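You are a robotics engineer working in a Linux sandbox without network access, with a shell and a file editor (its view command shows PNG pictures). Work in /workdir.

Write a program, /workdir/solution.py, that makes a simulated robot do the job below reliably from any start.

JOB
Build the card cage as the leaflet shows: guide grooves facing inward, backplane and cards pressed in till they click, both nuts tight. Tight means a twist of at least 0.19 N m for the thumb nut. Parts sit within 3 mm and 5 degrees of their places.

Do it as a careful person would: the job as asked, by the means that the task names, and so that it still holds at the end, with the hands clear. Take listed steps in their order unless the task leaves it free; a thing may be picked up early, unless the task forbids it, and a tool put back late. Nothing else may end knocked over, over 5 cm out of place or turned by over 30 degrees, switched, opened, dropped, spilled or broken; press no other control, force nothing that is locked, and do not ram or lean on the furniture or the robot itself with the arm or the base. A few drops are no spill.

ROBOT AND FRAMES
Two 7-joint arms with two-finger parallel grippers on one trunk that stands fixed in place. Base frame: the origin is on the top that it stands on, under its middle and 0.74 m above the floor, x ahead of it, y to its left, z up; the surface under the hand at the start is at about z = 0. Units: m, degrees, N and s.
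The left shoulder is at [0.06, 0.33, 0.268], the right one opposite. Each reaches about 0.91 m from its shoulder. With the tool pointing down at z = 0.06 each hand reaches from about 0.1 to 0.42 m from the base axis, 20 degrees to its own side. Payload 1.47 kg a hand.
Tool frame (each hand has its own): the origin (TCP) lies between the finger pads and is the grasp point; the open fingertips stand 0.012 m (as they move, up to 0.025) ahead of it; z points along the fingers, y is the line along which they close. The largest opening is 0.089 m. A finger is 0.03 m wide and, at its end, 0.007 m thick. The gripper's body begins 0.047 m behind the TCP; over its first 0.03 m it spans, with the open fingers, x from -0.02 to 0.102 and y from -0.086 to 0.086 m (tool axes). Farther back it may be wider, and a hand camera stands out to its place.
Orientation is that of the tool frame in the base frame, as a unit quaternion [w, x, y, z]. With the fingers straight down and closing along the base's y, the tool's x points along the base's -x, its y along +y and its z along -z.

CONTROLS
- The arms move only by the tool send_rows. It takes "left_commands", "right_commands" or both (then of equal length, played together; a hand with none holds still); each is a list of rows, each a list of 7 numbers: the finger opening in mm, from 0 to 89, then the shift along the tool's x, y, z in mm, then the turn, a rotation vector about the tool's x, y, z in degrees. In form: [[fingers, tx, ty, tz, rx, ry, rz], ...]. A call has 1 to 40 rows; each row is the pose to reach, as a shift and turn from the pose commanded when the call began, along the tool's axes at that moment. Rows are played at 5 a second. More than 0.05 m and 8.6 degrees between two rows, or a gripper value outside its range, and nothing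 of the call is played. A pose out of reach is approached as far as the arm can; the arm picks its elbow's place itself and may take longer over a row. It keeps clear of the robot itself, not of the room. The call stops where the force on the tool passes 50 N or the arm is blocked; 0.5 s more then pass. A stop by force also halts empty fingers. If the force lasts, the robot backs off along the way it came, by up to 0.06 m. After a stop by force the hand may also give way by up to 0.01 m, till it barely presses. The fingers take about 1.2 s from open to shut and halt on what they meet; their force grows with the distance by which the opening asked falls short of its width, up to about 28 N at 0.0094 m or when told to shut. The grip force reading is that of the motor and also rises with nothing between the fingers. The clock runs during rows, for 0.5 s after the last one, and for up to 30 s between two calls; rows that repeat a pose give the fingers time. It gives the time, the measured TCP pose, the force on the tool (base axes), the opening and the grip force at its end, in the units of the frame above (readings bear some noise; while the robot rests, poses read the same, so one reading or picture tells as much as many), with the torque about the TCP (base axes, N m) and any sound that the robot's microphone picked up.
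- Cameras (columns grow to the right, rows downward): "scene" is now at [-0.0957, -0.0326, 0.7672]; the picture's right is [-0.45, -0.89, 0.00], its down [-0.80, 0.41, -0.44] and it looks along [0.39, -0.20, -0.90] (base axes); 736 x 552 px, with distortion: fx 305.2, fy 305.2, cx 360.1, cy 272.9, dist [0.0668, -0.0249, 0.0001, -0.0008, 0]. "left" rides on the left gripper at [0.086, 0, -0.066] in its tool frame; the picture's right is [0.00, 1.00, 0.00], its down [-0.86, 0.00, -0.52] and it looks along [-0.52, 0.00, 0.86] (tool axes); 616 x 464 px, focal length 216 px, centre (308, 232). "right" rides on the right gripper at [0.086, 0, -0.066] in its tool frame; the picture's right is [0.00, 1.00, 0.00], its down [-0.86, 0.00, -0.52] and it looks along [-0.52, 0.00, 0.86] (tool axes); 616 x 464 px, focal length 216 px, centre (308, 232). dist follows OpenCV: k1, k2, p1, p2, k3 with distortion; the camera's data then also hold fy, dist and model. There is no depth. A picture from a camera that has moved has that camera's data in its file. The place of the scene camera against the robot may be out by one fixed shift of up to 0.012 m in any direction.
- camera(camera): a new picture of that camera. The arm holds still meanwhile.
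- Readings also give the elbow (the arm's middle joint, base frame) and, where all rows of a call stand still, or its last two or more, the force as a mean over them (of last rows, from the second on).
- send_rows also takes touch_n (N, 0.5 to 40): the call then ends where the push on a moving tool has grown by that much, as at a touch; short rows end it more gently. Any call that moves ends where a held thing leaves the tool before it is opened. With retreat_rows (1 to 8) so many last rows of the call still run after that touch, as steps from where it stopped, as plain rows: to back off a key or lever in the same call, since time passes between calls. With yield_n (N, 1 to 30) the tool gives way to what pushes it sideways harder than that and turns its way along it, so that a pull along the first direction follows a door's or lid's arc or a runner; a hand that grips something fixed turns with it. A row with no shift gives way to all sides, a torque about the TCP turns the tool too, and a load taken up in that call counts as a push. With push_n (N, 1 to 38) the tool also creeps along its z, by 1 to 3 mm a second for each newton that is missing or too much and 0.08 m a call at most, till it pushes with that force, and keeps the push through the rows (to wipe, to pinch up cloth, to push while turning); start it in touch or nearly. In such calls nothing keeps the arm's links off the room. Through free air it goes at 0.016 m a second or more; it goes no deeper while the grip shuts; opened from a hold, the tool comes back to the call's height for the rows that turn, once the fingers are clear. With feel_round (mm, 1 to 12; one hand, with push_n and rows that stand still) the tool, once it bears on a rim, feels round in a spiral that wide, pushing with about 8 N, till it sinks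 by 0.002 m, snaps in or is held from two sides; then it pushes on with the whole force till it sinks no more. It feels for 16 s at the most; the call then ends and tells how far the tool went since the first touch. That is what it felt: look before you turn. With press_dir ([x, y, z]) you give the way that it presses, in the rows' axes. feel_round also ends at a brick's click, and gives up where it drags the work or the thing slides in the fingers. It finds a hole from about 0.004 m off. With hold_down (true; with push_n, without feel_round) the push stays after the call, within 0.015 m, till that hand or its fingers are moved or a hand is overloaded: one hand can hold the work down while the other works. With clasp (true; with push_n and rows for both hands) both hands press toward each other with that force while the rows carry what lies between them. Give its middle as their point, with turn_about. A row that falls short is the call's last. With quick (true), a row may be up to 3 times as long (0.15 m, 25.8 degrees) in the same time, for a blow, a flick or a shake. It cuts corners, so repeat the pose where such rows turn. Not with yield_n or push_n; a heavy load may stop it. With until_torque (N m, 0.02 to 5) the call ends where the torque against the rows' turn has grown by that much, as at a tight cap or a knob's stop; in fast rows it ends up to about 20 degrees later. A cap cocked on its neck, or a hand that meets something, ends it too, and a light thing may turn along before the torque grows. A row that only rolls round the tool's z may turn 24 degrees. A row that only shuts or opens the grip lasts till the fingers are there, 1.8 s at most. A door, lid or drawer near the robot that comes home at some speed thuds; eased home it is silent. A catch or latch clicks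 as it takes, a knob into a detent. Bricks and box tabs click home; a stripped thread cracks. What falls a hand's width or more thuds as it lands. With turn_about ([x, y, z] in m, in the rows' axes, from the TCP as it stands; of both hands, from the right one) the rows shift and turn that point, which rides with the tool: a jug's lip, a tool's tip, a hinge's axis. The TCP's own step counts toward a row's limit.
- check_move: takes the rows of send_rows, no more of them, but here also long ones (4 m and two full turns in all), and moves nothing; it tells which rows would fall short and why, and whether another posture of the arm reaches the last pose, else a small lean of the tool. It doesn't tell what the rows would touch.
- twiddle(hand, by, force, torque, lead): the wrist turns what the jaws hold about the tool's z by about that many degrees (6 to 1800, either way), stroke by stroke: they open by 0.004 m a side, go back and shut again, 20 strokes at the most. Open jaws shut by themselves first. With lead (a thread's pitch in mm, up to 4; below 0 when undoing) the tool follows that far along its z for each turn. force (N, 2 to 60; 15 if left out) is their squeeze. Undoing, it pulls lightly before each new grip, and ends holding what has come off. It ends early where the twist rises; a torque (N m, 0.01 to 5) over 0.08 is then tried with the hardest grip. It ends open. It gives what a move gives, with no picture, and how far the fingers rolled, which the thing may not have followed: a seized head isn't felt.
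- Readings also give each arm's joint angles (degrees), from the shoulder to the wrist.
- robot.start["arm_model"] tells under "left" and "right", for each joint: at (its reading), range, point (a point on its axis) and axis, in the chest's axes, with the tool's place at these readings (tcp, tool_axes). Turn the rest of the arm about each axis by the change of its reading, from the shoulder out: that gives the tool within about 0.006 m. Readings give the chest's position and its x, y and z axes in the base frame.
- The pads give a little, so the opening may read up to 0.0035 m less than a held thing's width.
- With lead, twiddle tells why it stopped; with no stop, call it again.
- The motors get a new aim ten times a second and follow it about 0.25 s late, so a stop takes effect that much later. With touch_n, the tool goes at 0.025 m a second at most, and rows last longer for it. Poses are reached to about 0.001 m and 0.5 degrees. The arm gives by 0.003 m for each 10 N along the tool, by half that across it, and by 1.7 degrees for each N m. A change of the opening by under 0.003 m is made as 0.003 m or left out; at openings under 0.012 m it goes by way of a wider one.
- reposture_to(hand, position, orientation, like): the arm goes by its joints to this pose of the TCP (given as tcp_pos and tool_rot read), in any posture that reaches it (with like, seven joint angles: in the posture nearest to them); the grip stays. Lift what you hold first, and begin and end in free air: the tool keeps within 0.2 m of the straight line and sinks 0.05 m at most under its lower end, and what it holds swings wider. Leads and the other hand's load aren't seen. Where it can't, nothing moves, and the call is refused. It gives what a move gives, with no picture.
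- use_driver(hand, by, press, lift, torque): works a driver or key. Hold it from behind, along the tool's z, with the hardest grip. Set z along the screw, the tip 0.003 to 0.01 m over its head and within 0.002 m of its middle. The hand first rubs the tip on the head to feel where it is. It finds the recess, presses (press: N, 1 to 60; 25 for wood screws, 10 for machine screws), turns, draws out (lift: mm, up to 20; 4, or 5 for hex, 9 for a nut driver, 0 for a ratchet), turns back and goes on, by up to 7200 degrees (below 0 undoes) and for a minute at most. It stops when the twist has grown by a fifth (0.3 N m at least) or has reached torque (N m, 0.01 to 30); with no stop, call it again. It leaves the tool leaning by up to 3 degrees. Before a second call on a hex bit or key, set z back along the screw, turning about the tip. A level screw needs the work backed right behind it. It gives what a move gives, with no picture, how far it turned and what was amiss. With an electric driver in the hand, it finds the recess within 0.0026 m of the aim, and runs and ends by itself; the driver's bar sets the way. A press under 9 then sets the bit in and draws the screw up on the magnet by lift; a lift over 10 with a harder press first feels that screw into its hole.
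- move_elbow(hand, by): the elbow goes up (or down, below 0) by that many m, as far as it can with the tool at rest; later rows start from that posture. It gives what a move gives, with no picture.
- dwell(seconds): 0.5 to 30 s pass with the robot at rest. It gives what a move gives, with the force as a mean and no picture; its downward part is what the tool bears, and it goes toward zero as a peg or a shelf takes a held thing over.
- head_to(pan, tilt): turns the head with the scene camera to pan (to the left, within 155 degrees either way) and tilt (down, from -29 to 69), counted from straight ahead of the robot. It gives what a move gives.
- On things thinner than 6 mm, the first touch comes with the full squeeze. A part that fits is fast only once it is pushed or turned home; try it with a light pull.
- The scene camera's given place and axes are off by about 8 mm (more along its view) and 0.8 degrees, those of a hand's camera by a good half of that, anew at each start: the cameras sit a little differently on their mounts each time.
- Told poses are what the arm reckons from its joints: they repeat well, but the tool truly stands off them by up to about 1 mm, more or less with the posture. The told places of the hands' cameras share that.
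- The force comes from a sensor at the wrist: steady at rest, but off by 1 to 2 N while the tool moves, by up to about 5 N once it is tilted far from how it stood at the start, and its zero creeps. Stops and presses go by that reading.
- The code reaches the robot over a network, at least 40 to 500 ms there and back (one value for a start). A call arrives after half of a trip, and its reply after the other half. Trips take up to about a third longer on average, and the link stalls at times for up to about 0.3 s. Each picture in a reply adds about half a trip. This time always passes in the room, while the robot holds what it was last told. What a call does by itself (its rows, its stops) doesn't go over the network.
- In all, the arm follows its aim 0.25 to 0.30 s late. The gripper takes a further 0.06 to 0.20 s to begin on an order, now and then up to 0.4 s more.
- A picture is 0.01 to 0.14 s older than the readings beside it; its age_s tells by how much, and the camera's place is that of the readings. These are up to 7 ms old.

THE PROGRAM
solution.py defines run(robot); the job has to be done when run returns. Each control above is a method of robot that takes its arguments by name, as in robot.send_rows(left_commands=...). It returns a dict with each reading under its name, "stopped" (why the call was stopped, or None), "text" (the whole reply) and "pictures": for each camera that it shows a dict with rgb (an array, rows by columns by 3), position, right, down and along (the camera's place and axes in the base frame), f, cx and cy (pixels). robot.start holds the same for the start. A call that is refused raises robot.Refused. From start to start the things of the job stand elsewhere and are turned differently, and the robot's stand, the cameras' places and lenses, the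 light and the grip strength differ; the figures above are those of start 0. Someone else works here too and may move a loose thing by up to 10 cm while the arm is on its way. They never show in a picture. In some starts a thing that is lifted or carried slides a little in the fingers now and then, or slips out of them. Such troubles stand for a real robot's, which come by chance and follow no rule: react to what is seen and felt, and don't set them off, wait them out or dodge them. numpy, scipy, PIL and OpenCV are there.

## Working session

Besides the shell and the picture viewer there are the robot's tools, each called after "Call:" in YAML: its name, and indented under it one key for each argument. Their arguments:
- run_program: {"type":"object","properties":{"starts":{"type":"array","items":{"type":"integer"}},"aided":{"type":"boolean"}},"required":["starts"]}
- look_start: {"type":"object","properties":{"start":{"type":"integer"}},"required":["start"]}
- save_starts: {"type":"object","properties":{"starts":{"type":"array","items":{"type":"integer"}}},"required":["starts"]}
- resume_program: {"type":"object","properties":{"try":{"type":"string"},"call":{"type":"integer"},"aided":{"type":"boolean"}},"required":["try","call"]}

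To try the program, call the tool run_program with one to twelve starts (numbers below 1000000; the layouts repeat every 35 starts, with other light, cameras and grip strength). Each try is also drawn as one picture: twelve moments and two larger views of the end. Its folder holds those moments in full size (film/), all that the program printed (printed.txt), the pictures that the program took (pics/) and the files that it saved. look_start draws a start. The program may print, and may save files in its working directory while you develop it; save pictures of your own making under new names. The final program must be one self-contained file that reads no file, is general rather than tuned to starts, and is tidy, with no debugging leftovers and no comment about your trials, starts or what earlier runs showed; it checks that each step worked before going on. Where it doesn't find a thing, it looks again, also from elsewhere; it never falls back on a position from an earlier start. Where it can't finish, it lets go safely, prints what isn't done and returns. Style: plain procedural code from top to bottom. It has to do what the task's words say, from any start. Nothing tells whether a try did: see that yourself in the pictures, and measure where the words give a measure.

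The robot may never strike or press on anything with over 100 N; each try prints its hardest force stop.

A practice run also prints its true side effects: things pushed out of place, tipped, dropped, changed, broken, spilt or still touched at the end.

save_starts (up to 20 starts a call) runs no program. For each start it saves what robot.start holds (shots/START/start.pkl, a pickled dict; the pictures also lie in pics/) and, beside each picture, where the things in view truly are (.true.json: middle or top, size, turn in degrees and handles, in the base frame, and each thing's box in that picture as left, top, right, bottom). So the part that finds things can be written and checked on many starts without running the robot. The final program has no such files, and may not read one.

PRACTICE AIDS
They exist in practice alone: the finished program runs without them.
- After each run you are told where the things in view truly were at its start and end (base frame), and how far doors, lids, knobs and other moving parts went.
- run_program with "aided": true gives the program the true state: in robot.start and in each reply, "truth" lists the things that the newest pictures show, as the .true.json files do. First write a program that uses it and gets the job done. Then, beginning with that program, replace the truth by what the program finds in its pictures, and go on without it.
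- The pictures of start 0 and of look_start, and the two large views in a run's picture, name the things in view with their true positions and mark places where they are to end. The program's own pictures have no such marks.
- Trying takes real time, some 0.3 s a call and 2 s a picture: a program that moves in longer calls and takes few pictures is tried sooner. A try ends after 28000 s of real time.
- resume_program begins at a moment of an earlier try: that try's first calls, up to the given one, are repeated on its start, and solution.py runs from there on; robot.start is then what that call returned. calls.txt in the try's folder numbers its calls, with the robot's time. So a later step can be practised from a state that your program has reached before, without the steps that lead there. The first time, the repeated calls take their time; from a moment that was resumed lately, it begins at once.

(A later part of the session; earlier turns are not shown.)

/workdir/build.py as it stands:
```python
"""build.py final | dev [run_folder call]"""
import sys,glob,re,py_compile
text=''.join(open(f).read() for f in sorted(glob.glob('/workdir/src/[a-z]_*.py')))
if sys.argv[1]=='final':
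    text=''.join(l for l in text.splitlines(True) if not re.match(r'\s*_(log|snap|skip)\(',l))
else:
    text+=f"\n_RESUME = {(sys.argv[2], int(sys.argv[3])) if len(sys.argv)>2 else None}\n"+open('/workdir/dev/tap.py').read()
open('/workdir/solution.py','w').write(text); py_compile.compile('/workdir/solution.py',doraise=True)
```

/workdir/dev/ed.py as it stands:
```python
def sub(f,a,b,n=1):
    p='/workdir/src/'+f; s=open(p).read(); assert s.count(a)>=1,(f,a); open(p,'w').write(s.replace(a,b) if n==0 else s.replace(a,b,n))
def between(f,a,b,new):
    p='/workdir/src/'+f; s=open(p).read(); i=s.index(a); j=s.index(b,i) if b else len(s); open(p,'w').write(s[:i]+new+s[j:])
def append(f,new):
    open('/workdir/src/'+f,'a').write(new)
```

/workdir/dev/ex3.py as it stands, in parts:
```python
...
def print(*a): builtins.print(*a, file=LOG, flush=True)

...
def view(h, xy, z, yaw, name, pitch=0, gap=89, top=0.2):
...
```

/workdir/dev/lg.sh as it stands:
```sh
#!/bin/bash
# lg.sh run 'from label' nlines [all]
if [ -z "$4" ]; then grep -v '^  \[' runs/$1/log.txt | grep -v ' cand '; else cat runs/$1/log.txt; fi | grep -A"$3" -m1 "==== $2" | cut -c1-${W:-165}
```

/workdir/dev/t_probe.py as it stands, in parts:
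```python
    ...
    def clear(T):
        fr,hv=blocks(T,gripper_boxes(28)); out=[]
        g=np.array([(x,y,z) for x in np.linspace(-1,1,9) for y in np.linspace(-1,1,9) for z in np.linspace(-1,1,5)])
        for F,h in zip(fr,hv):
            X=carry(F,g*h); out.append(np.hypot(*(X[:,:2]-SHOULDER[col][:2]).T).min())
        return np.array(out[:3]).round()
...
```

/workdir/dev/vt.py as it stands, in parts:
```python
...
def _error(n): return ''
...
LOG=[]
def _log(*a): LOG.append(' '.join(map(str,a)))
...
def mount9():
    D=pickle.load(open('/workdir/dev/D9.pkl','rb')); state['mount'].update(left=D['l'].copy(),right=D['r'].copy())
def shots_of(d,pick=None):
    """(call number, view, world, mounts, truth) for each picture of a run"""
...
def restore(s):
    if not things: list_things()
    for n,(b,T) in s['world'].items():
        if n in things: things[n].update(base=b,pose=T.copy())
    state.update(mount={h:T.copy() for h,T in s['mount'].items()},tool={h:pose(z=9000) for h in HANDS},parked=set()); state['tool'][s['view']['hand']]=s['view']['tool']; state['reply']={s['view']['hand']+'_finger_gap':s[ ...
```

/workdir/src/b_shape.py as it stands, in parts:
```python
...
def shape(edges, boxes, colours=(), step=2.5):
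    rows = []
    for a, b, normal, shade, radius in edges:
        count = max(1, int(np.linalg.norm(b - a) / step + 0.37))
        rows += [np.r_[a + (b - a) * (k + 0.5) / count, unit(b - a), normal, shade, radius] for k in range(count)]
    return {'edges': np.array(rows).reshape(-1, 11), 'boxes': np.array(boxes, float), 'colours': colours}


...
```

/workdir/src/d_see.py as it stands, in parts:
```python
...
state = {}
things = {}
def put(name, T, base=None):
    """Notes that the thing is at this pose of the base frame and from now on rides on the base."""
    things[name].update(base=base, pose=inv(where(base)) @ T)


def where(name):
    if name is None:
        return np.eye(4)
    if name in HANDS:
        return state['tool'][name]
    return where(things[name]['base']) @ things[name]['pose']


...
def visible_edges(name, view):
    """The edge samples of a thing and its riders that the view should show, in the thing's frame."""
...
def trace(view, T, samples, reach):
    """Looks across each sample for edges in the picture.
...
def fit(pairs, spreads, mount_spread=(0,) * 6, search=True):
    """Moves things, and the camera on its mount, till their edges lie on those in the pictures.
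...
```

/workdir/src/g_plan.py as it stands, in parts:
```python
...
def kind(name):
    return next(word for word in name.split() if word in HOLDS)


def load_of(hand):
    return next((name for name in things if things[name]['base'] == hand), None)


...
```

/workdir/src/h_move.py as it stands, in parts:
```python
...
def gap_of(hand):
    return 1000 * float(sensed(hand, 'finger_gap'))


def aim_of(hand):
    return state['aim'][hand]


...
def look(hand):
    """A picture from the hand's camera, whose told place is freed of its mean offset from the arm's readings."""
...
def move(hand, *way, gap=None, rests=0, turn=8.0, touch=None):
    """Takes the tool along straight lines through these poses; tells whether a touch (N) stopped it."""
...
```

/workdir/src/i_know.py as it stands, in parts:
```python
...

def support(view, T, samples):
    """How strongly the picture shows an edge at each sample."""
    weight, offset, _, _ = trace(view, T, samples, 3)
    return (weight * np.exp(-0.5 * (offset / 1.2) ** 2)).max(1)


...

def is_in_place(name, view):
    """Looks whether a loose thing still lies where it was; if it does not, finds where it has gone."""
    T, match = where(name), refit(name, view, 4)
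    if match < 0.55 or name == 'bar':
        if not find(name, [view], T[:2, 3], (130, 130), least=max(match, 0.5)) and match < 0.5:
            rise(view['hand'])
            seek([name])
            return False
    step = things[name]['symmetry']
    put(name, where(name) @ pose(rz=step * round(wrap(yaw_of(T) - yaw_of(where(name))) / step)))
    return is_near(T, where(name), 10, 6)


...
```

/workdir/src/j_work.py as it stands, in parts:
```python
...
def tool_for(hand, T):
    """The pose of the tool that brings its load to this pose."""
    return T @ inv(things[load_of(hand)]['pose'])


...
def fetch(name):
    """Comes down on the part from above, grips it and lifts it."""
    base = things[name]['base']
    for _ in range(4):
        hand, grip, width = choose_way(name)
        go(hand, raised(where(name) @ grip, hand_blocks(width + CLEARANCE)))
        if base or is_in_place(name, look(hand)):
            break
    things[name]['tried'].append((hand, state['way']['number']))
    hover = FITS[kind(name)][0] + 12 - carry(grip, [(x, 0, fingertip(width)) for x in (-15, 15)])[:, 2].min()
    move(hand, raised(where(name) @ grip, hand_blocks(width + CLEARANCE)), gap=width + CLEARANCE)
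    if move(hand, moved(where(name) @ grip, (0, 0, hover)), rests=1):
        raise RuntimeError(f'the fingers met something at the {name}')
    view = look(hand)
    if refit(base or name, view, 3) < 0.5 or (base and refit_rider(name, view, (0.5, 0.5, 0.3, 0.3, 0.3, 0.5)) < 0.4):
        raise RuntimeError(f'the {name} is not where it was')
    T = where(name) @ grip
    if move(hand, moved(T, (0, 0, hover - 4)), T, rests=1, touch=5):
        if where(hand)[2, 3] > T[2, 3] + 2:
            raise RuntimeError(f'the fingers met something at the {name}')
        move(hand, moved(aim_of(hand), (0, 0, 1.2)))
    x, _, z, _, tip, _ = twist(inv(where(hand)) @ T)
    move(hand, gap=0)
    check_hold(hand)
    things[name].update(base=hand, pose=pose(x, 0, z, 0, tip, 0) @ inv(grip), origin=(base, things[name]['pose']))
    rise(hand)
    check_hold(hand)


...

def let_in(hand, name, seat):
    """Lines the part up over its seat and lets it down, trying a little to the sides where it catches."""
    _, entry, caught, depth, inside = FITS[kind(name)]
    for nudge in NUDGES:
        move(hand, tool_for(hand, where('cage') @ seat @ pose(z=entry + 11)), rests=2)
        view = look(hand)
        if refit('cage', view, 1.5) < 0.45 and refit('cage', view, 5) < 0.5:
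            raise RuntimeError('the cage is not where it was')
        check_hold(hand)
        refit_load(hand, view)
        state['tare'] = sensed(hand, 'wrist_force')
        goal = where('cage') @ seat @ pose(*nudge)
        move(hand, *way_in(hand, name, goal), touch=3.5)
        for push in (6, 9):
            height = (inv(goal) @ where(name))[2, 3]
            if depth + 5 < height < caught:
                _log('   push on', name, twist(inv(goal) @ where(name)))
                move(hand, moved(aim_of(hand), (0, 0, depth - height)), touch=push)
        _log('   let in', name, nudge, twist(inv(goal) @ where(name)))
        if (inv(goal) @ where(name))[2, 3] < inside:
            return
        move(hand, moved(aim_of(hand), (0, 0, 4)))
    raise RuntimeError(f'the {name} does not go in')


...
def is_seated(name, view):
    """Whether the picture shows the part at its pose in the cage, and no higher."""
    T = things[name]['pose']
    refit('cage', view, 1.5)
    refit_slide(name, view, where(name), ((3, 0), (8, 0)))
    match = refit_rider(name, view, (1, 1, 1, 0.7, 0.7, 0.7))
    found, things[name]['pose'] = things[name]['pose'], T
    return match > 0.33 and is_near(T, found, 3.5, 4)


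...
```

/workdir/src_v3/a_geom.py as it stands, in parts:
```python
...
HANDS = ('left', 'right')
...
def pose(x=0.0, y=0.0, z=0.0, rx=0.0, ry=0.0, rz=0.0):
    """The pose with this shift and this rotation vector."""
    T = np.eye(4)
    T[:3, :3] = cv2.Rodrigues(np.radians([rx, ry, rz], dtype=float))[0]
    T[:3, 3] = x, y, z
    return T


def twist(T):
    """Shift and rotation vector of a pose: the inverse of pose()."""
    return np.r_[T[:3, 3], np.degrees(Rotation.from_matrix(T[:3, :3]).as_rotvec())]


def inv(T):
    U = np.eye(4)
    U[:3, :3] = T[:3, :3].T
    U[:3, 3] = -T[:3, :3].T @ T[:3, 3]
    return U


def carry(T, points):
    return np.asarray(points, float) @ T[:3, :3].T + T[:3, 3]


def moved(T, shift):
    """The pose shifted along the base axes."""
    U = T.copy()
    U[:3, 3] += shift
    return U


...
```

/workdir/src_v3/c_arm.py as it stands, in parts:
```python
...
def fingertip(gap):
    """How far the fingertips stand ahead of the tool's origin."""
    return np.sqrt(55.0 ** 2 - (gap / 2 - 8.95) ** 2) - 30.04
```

```bash
cd /workdir && python3 - <<'E'
import sys; sys.path.insert(0,'/workdir/dev')
from ed import *
between('i_know.py','def support(view','def is_in_place','''def support(views, T, samples):
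    """How strongly the pictures show an edge at each sample."""
    traces = [trace(view, T, samples, 3) for view in views]
    return np.mean([(weight * np.exp(-0.5 * (offset / 1.2) ** 2)).max(1) for weight, offset, _, _ in traces], 0)


def refit_slide(name, views, pivot, guesses):
    """Tries whether the part has slid upright and tipped about the pivot's x, by about these (mm, degrees).

    Only a change that the pictures clearly bear out is taken.
    """
    start = best = where(name)
    base, samples = things[name]['base'], visible_edges(name, views[0])
    slope = trace(views[0], start, samples, 1)[2]
    for slide, tip in guesses:
        things['pivot'] = {'shape': shape([], np.zeros((0, 2, 3))), 'pose': pivot, 'base': None}
        put(name, start, 'pivot')
        fit([('pivot', view) for view in views], {'pivot': (0.1, 0.3, slide, tip + 0.05, 0.05, 0.05)})
        telling = abs(slope @ twist(inv(best) @ where(name))) > 2
        gain = (support(views, where(name), samples) - support(views, best, samples))[telling].sum() / (telling.sum() + 8)
        if gain > (0.22 if tip else 0.17):
            best = where(name)
            _log('   SLID', name, round(gain, 2), telling.sum(), twist(inv(pivot) @ where('pivot'))[1:4], _error(name))
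    put(name, best, base)
    del things['pivot']


def refit_load(hand, view, earlier=()):
    """Looks whether the part has slid down or tipped between the pads since it was gripped.

    Earlier pictures, which show it against another background, help to tell its edges from others.
    """
    name, T = load_of(hand), where(hand)
    views = [view] + [{**other, 'camera': view['camera'], 'tool': view['tool']} for other in earlier]
    pads = pose(*carry(T, (0, 0, fingertip(gap_of(hand)) - 8)), rz=np.degrees(np.arctan2(T[1, 1], T[0, 1])))
    things[name]['pose'] = things[name]['gripped']
    refit_slide(name, views, pads, ((3, 0), (8, 0), (3, 3), (8, 8)))
    _log('   load', _error(name))


''')
sub('j_work.py','''    things[name].update(base=hand, pose=pose(x, 0, z, 0, tip, 0) @ inv(grip), origin=(base, things[name]['pose']))
''','''    gripped = pose(x, 0, z, 0, tip, 0) @ inv(grip)
    things[name].update(base=hand, pose=gripped, gripped=gripped, origin=(base, things[name]['pose']))
''')
sub('j_work.py','def let_in(hand, name, seat):','def let_in(hand, name, seat, high_view):')
sub('j_work.py','''        refit_load(hand, view)
        state['tare']''','''        refit_load(hand, view, [high_view])
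        state['tare']''')
sub('j_work.py','''        move(hand, moved(aim_of(hand), (0, 0, 4)))
    raise''','''        move(hand, moved(aim_of(hand), (0, 0, 4)), *[tool_for(hand, goal @ pose(z=entry + z)) for z in (11, 50)], rests=1)
        high_view = look(hand)
    raise''')
sub('j_work.py','let_in(hand, name, seat)\n    if kind','let_in(hand, name, seat, view)\n    if kind')
sub('j_work.py',"refit_slide(name, view, where(name)","refit_slide(name, [view], where(name)")
E
cat > /tmp/a10.py <<'E'
import sys; sys.path.insert(0,'/workdir/dev')
from vt import *
def err(s,n):
    k=kind(n); label, z = {'guide': ('card guide', 44), 'backplane': ('backplane', 7.5), 'card': (n, 48.5), 'bar': ('hold-down bar', 6), 'nut': ('thumb nut', 7)}[k]
    T=where(n); tr=s['truth']; tr=tr['things'] if isinstance(tr,dict) else tr; c=carry(T,(0,0,z)); ts=[t for t in tr if t['name']==label]
    if not ts: return np.zeros(3),0
    t=min(ts,key=lambda t:np.linalg.norm(np.array(t['centre'])*1000-c)); return ((np.array(t['centre'])*1000-c)@T[:3,:3]),t.get('tilt') or 0
tot=0
for d in sys.argv[1:]:
    S=shots_of(d,lambda k,r:any(b in HANDS for n,(b,_) in r['world'][0].items())); prev=None
    for s in S:
        restore(s); h=s['view']['hand']; n=load_of(h)
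        if n is None: continue
        if prev is None or prev[0]!=n or s['n']-prev[1]['n']>9: g=things[n]['pose'].copy(); prev=(n,s); continue
        things[n]['gripped']=g; LOG.clear(); e0=None
        things[n]['pose']=g; e0,tilt=err(s,n); refit_load(h,s['view'],[prev[1]['view']]); e1,_=err(s,n); tot+=1
        mytilt=np.degrees(np.arccos(min(where(n)[2,2],1)))
        if (len(LOG)>1 or abs(e1).max()>2 or abs(tilt-mytilt)>1.6) and abs(e1).max()<50: print(d[5:],s['n'],n,'prior',e0.round(1),'now',e1.round(1),'tilt',tilt,round(mytilt,1),[l[8+len(n):] for l in LOG[:-1]],flush=True)
        prev=(n,s)
print(tot)
E
(python3 /tmp/a10.py runs/017_start* > /tmp/a.txt & python3 /tmp/a10.py runs/022_start* > /tmp/b.txt; wait); cat /tmp/a.txt /tmp/b.txt | cut -c1-200
```

```text
017_start1 47 backplane prior [-0.1 -0.5 -5.3] now [-0.  -0.5 -0.4] tilt 0 0.3 [' 0.19 342 [-0.68 -3.98  0.01] ', ' 0.6 95 [-0.56 -4.44  3.85] ']
017_start1 102 guide 3 prior [-0.2 -0.  -1.3] now [-0.1 -0.1  0.1] tilt 0 0.1 [' 0.2 11 [-0.11 -1.43 -0.01] ']
017_start14 344 first nut prior [-0.1  0.2  0.6] now [-0.1  0.2  0.6] tilt 2 0.1 []
017_start6 132 guide 4 prior [ 0.3 -0.8 -1. ] now [ 0.4 -0.5  1. ] tilt 0 0.2 [' 0.34 13 [ 0.24 -1.91  0.01] ']
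017_start6 207 guide 8 prior [ 0.1  1.  -1.1] now [0.2 0.9 1. ] tilt 0 0.1 [' 0.33 13 [ 0.14 -2.1   0.01] ']
199
022_start44 68 guide 1 prior [-0.5  0.9 -1.5] now [-0.6  0.8  0.6] tilt 0 0.1 [' 0.37 13 [ 0.13 -2.09 -0.  ] ']
022_start44 274 yellow card prior [-0.1 -0.1  0.9] now [-0.1 -1.1 -1.4] tilt 1 0.0 [' 0.23 22 [-0.03  2.31  1.32] ']
022_start44 305 bar prior [-0.6  1.5 -3.8] now [-0.6  1.6  1.3] tilt 0 0.3 [' 0.34 34 [-0.81 -2.25  4.44] ']
022_start45 138 guide 5 prior [-0.5  0.3 -1.2] now [-0.5  0.2  0.4] tilt 0 0.3 [' 0.18 13 [ 0.12 -1.54  0.  ] ']
022_start45 174 guide 7 prior [-0.5  0.8 -2.5] now [-0.5  0.5  0.8] tilt 0 0.2 [' 0.29 20 [ 0.21 -3.31  0.  ] ']
022_start46 327 bar prior [-0.1 -2.   1.5] now [-0.1 -2.   1.5] tilt 0 0.3 []
022_start48 74 guide 1 prior [0.2 1.2 0.7] now [0.2 2.6 0.1] tilt 7 3.9 [' 0.22 13 [0.02 0.68 2.66] ']
022_start48 80 guide 1 prior [-0.3  1.4  1.1] now [-0.2  2.8  0.4] tilt 3 0.2 [' 0.25 13 [-0.01  0.75  2.66] ']
022_start48 104 guide 1 prior [0.7 1.4 0.5] now [ 0.6  0.8 -0.7] tilt 4 3.8 [' 0.23 7 [ 0.01  1.22 -1.05] ']
022_start48 116 guide 1 prior [0.  2.2 1.7] now [0.  2.2 0.2] tilt 4 2.8 [' 0.27 13 [-0.01  1.47 -0.  ] ']
022_start48 122 guide 1 prior [-0.3  2.   1.6] now [-0.4  2.   0.3] tilt 4 2.8 [' 0.28 13 [-0.    1.32 -0.  ] ']
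022_start48 130 guide 1 prior [0.1 2.2 1.3] now [0.1 2.1 0. ] tilt 5 3.0 [' 0.26 13 [-0.01  1.3  -0.  ] ']
022_start48 133 guide 1 prior [-0.4  2.   1.5] now [-0.4  1.9  0.1] tilt 5 3.0 [' 0.29 13 [-0.03  1.34 -0.  ] ']
022_start48 139 guide 1 prior [-0.   2.4  1.9] now [-0.   2.3  0.5] tilt 4 2.5 [' 0.3 13 [-0.03  1.44 -0.  ] ']
022_start48 145 guide 1 prior [0.5 2.4 1.4] now [ 0.5  2.2 -5.5] tilt 5 2.7 [' 0.21 20 [0.05 6.84 0.  ] ']
022_start48 151 guide 1 prior [0.4 2.5 2. ] now [ 0.4  2.7 -5.4] tilt 0 1.6 [' 0.22 20 [0.01 7.37 0.  ] ']
022_start48 157 guide 1 prior [0.2 2.4 1.7] now [ 0.2  2.3 -5.7] tilt 1 1.1 [' 0.24 20 [-0.22  7.4  -0.01] ']
022_start48 163 guide 1 prior [0.1 1.9 1.9] now [0.1 1.7 0.4] tilt 7 5.4 [' 0.34 13 [-0.01  1.55  0.  ] ']
022_start48 169 guide 1 prior [0.1 2.  1.3] now [ 0.   1.9 -0.4] tilt 4 1.8 [' 0.33 13 [-0.03  1.64 -0.  ] ']
022_start48 175 guide 1 prior [0.5 1.9 1.6] now [ 0.5  1.6 -5.5] tilt 4 1.8 [' 0.24 20 [-0.11  7.08 -0.  ] ']
022_start48 181 guide 1 prior [0.4 2.9 1.7] now [0.4 2.9 0. ] tilt 4 1.6 [' 0.32 13 [ 0.    1.64 -0.  ] ']
022_start48 187 guide 1 prior [0.3 2.2 1.4] now [ 0.3  2.2 -0.3] tilt 5 1.6 [' 0.31 13 [ 0.01  1.66 -0.  ] ']
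022_start48 195 guide 1 prior [0.  2.9 2.8] now [-0.   2.8  1.1] tilt 5 1.7 [' 0.33 13 [-0.02  1.69 -0.  ] ']
022_start52 128 guide 3 prior [ 0.9 -0.2 -1.2] now [ 0.9 -0.2  0.5] tilt 0 0.1 [' 0.23 13 [-0.02 -1.66 -0.  ] ']
022_start52 162 guide 5 prior [-0.5  0.9 -0.9] now [-0.5  0.8  0.6] tilt 0 0.0 [' 0.28 13 [ 0.15 -1.51  0.01] ']
222
```

```bash
cd /workdir && python3 - <<'E'
import sys; sys.path.insert(0,'/workdir/dev')
from ed import *
sub('i_know.py','''        if gain > (0.22 if tip else 0.17):
''','''        risen = base in HANDS and where('pivot')[2, 3] > pivot[2, 3] + 1
        if gain > (0.22 if tip else 0.17) + 0.15 * risen:
''')
E
W=150 dev/lg.sh 022_start52 'bar' 14 all | grep -v cand; W=150 dev/lg.sh 022_start52 'second nut' 22 all | grep -v cand;  W=150 dev/lg.sh 022_start39 'backplane' 16 all | grep -v cand | grep -B2 -A2 'way round'; grep -A3 SHIFT runs/022_start49/log.txt | cut -c1-130; grep -h -E 'SHIFT|refit cage' runs/022_start49/log.txt | head -9 | cut -c1-130
```

```text
==== bar at call 312
PLAN bar left 45 [  -0.     -2.9    32.08 -116.4   116.4    20.53] (166.3, -107.9) (248.4, -24.3) 
  [313] 472s repo r  p=[ 159.9 -145.7  329.9] F=[-0.2, -0.1, 0.7] M=[0.0, -0.02, -0.01] g=25.9  
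  [314] 476s repo r  p=[   5.1 -533.1  329.5] F=[0.2, 0.0, 0.4] M=[0.01, 0.03, -0.01] g=25.9  
  [315] 478s repo r  p=[ -38.3 -697.4  329.6] F=[-0.1, 0.2, 0.4] M=[-0.03, -0.02, -0.01] g=25.9  
  [316] 479s repo l  p=[  5.4 532.2 330.5] F=[0.1, -0.2, 0.6] M=[0.04, 0.02, -0.01] g=28.3  
  [317] 484s repo l  p=[ -1.8 129.2 330.3] F=[-0.2, -0.4, 0.1] M=[0.06, -0.03, -0.02] g=28.3  
   way round 1 10
  [318] 486s repo l  p=[ 10.6 169.  178.5] F=[-0.6, -0.7, -0.3] M=[0.12, -0.08, -0.07] g=28.3  
  [319] camera left 
   refit bar 0.97 [ 0.9  -0.19  0.32  0.03 -0.12  0.04] TRUE-EST [ 0.1 -0.2  0.5] yaw 0.2 tilt 0
  [320] 487s send l  p=[ 11.5 169.6 177.9] F=[-0.5, -0.7, -0.6] M=[0.13, -0.06, -0.06] g=28.3  
==== second nut at call 362
PLAN second nut left 1 [  -0.     -0.     27.85 -127.28  127.28    0.  ] (492.2, -104.5) (349.2, -18.8) 
   way round 2 4
  [363] 682s repo l  p=[213.1 132.5 303.3] F=[-0.2, 0.1, 0.5] M=[-0.02, -0.03, -0.02] g=39.6  
  [364] 684s repo l  p=[ -64.2 -146.4  174.1] F=[-0.6, 0.1, 0.6] M=[-0.01, -0.07, -0.02] g=39.6  
  [365] camera left 
   refit second nut 1.0 [ 0.75  0.93  0.37 -0.01 -0.03 -0.02] TRUE-EST [246.6 384.7 115.1] yaw 21.0 tilt 0
  [366] 685s send l  p=[ -63.3 -145.6  173.9] F=[-0.4, -0.1, 0.5] M=[0.02, -0.05, -0.02] g=39.6  
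  [367] 686s send l  p=[ -62.7 -145.    50.1] F=[-0.2, 0.2, 0.3] M=[-0.02, -0.03, -0.02] g=39.6  
  [368] camera left 
   refit second nut 0.95 [ 0.05 -0.25  0.03  0.    0.    0.03] TRUE-EST [246.7 384.8 115. ] yaw 21.0 tilt 0
  [369] 688s send l {'touch_n': 5} p=[ -63.1 -145.4   27.4] F=[-0.2, -0.2, 0.2] M=[0.05, -0.01, -0.02] g=39.6  
  [370] 690s send l  p=[ -63.1 -145.4   27.5] F=[-0.2, 0.0, 0.5] M=[0.03, -0.04, -0.02] g=24.7  
  [371] 692s send l  p=[ -63.1 -145.7  177.3] F=[0.3, 0.0, 0.0] M=[0.01, 0.04, -0.02] g=24.7  
   way round 2 4
  [372] 694s repo l  p=[248.7 167.  303.6] F=[0.1, 0.3, -0.4] M=[-0.02, 0.02, -0.02] g=24.7  
  [373] 696s repo l  p=[389.8 218.2 177.5] F=[-0.1, 0.0, 0.1] M=[0.01, -0.01, -0.02] g=24.7  
  [374] camera left 
   refit cage 0.64 [-0.31 -0.    0.05  0.   -0.   -0.04] TRUE-EST [ 0.3  0.5 -0.3] yaw 0.0 tilt 0
   load TRUE-EST [ -0.6 207.2 -35.2] yaw -63.0 tilt 0
  [375] 697s send l  p=[390.2 217.4 177.1] F=[-0.3, 0.1, -0.1] M=[0.0, -0.04, -0.02] g=24.7  
  [376] 698s send l  p=[389.4 217.4 167.1] F=[0.0, 0.2, -0.2] M=[-0.02, 0.01, -0.02] g=24.7  
  [377] camera left 
  [38] 90s repo r  p=[   5.9 -532.6  329.9] F=[-0.4, -0.3, 0.4] M=[0.03, -0.07, 0.0] g=88.8  
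  [39] 94s repo r  p=[ 107.4 -125.7  330. ] F=[-0.4, 0.2, 0.6] M=[-0.04, -0.07, -0.01] g=88.8  
   way round 3 0
  [40] 95s repo r  p=[ 107.6 -125.2  420.4] F=[-0.2, 0.0, 0.4] M=[-0.01, -0.04, 0.0] g=88.8  
  [41] 98s repo r  p=[184.5 202.4 268.4] F=[-1.0, 0.7, 0.4] M=[-0.11, -0.18, 0.03] g=88.8  
SHIFT left [ 20.    52.    41.96   0.   180.     0.  ] [23.33 23.33  0.  ]
  [35] 80s repo l  p=[302.5 388.5 174.7] F=[-0.1, -0.1, 0.2] M=[0.02, 0.0, 0.0] g=88.8  
  [36] camera left 
   refit cage 0.87 [ 0.48 -0.45  1.7  -0.31  0.07  0.12] TRUE-EST [-0.6 -0.2  0. ] yaw -0.2 tilt 0
--
SHIFT left [ -20.     52.     41.96 -180.      0.      0.  ] [8.69 2.33 0.  ]
  [45] 104s repo l  p=[279.  411.8 174.2] F=[0.0, -0.1, 0.1] M=[0.03, 0.01, 0.0] g=31.6  
  [46] camera left 
   refit cage 0.83 [-0.38  0.18 -0.5   0.   -0.   -0.15] TRUE-EST [ 0.4  0.1 -0.2] yaw -0.3 tilt 0
SHIFT left [ 20.    52.    41.96   0.   180.     0.  ] [23.33 23.33  0.  ]
   refit cage 0.87 [ 0.48 -0.45  1.7  -0.31  0.07  0.12] TRUE-EST [-0.6 -0.2  0. ] yaw -0.2 tilt 0
   refit cage 0.84 [-0.06 -0.14  0.27  0.   -0.   -0.01] TRUE-EST [-0.6 -0.1 -0.3] yaw -0.1 tilt 0
   refit cage 0.86 [-5.58  0.38  0.39 -0.    0.   -0.66] TRUE-EST [-0.   0.3 -0.7] yaw -0.5 tilt 0
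SHIFT left [ -20.     52.     41.96 -180.      0.      0.  ] [8.69 2.33 0.  ]
   refit cage 0.83 [-0.38  0.18 -0.5   0.   -0.   -0.15] TRUE-EST [ 0.4  0.1 -0.2] yaw -0.3 tilt 0
   refit cage 0.82 [-0.1  -0.2  -0.01 -0.    0.    0.03] TRUE-EST [ 0.5  0.3 -0.2] yaw -0.4 tilt 0
   refit cage 0.82 [-0.59 -0.65 -0.01  0.   -0.   -1.25] TRUE-EST [ 0.3 -0.2 -0.1] yaw -0.1 tilt 0
   refit cage 0.82 [-0.05  0.59 -1.59 -0.    0.    0.15] TRUE-EST [ 0.3 -0.8  1.4] yaw -0.3 tilt 0
```

```bash
cd /workdir && python3 build.py dev
```

```text
(no output)
```

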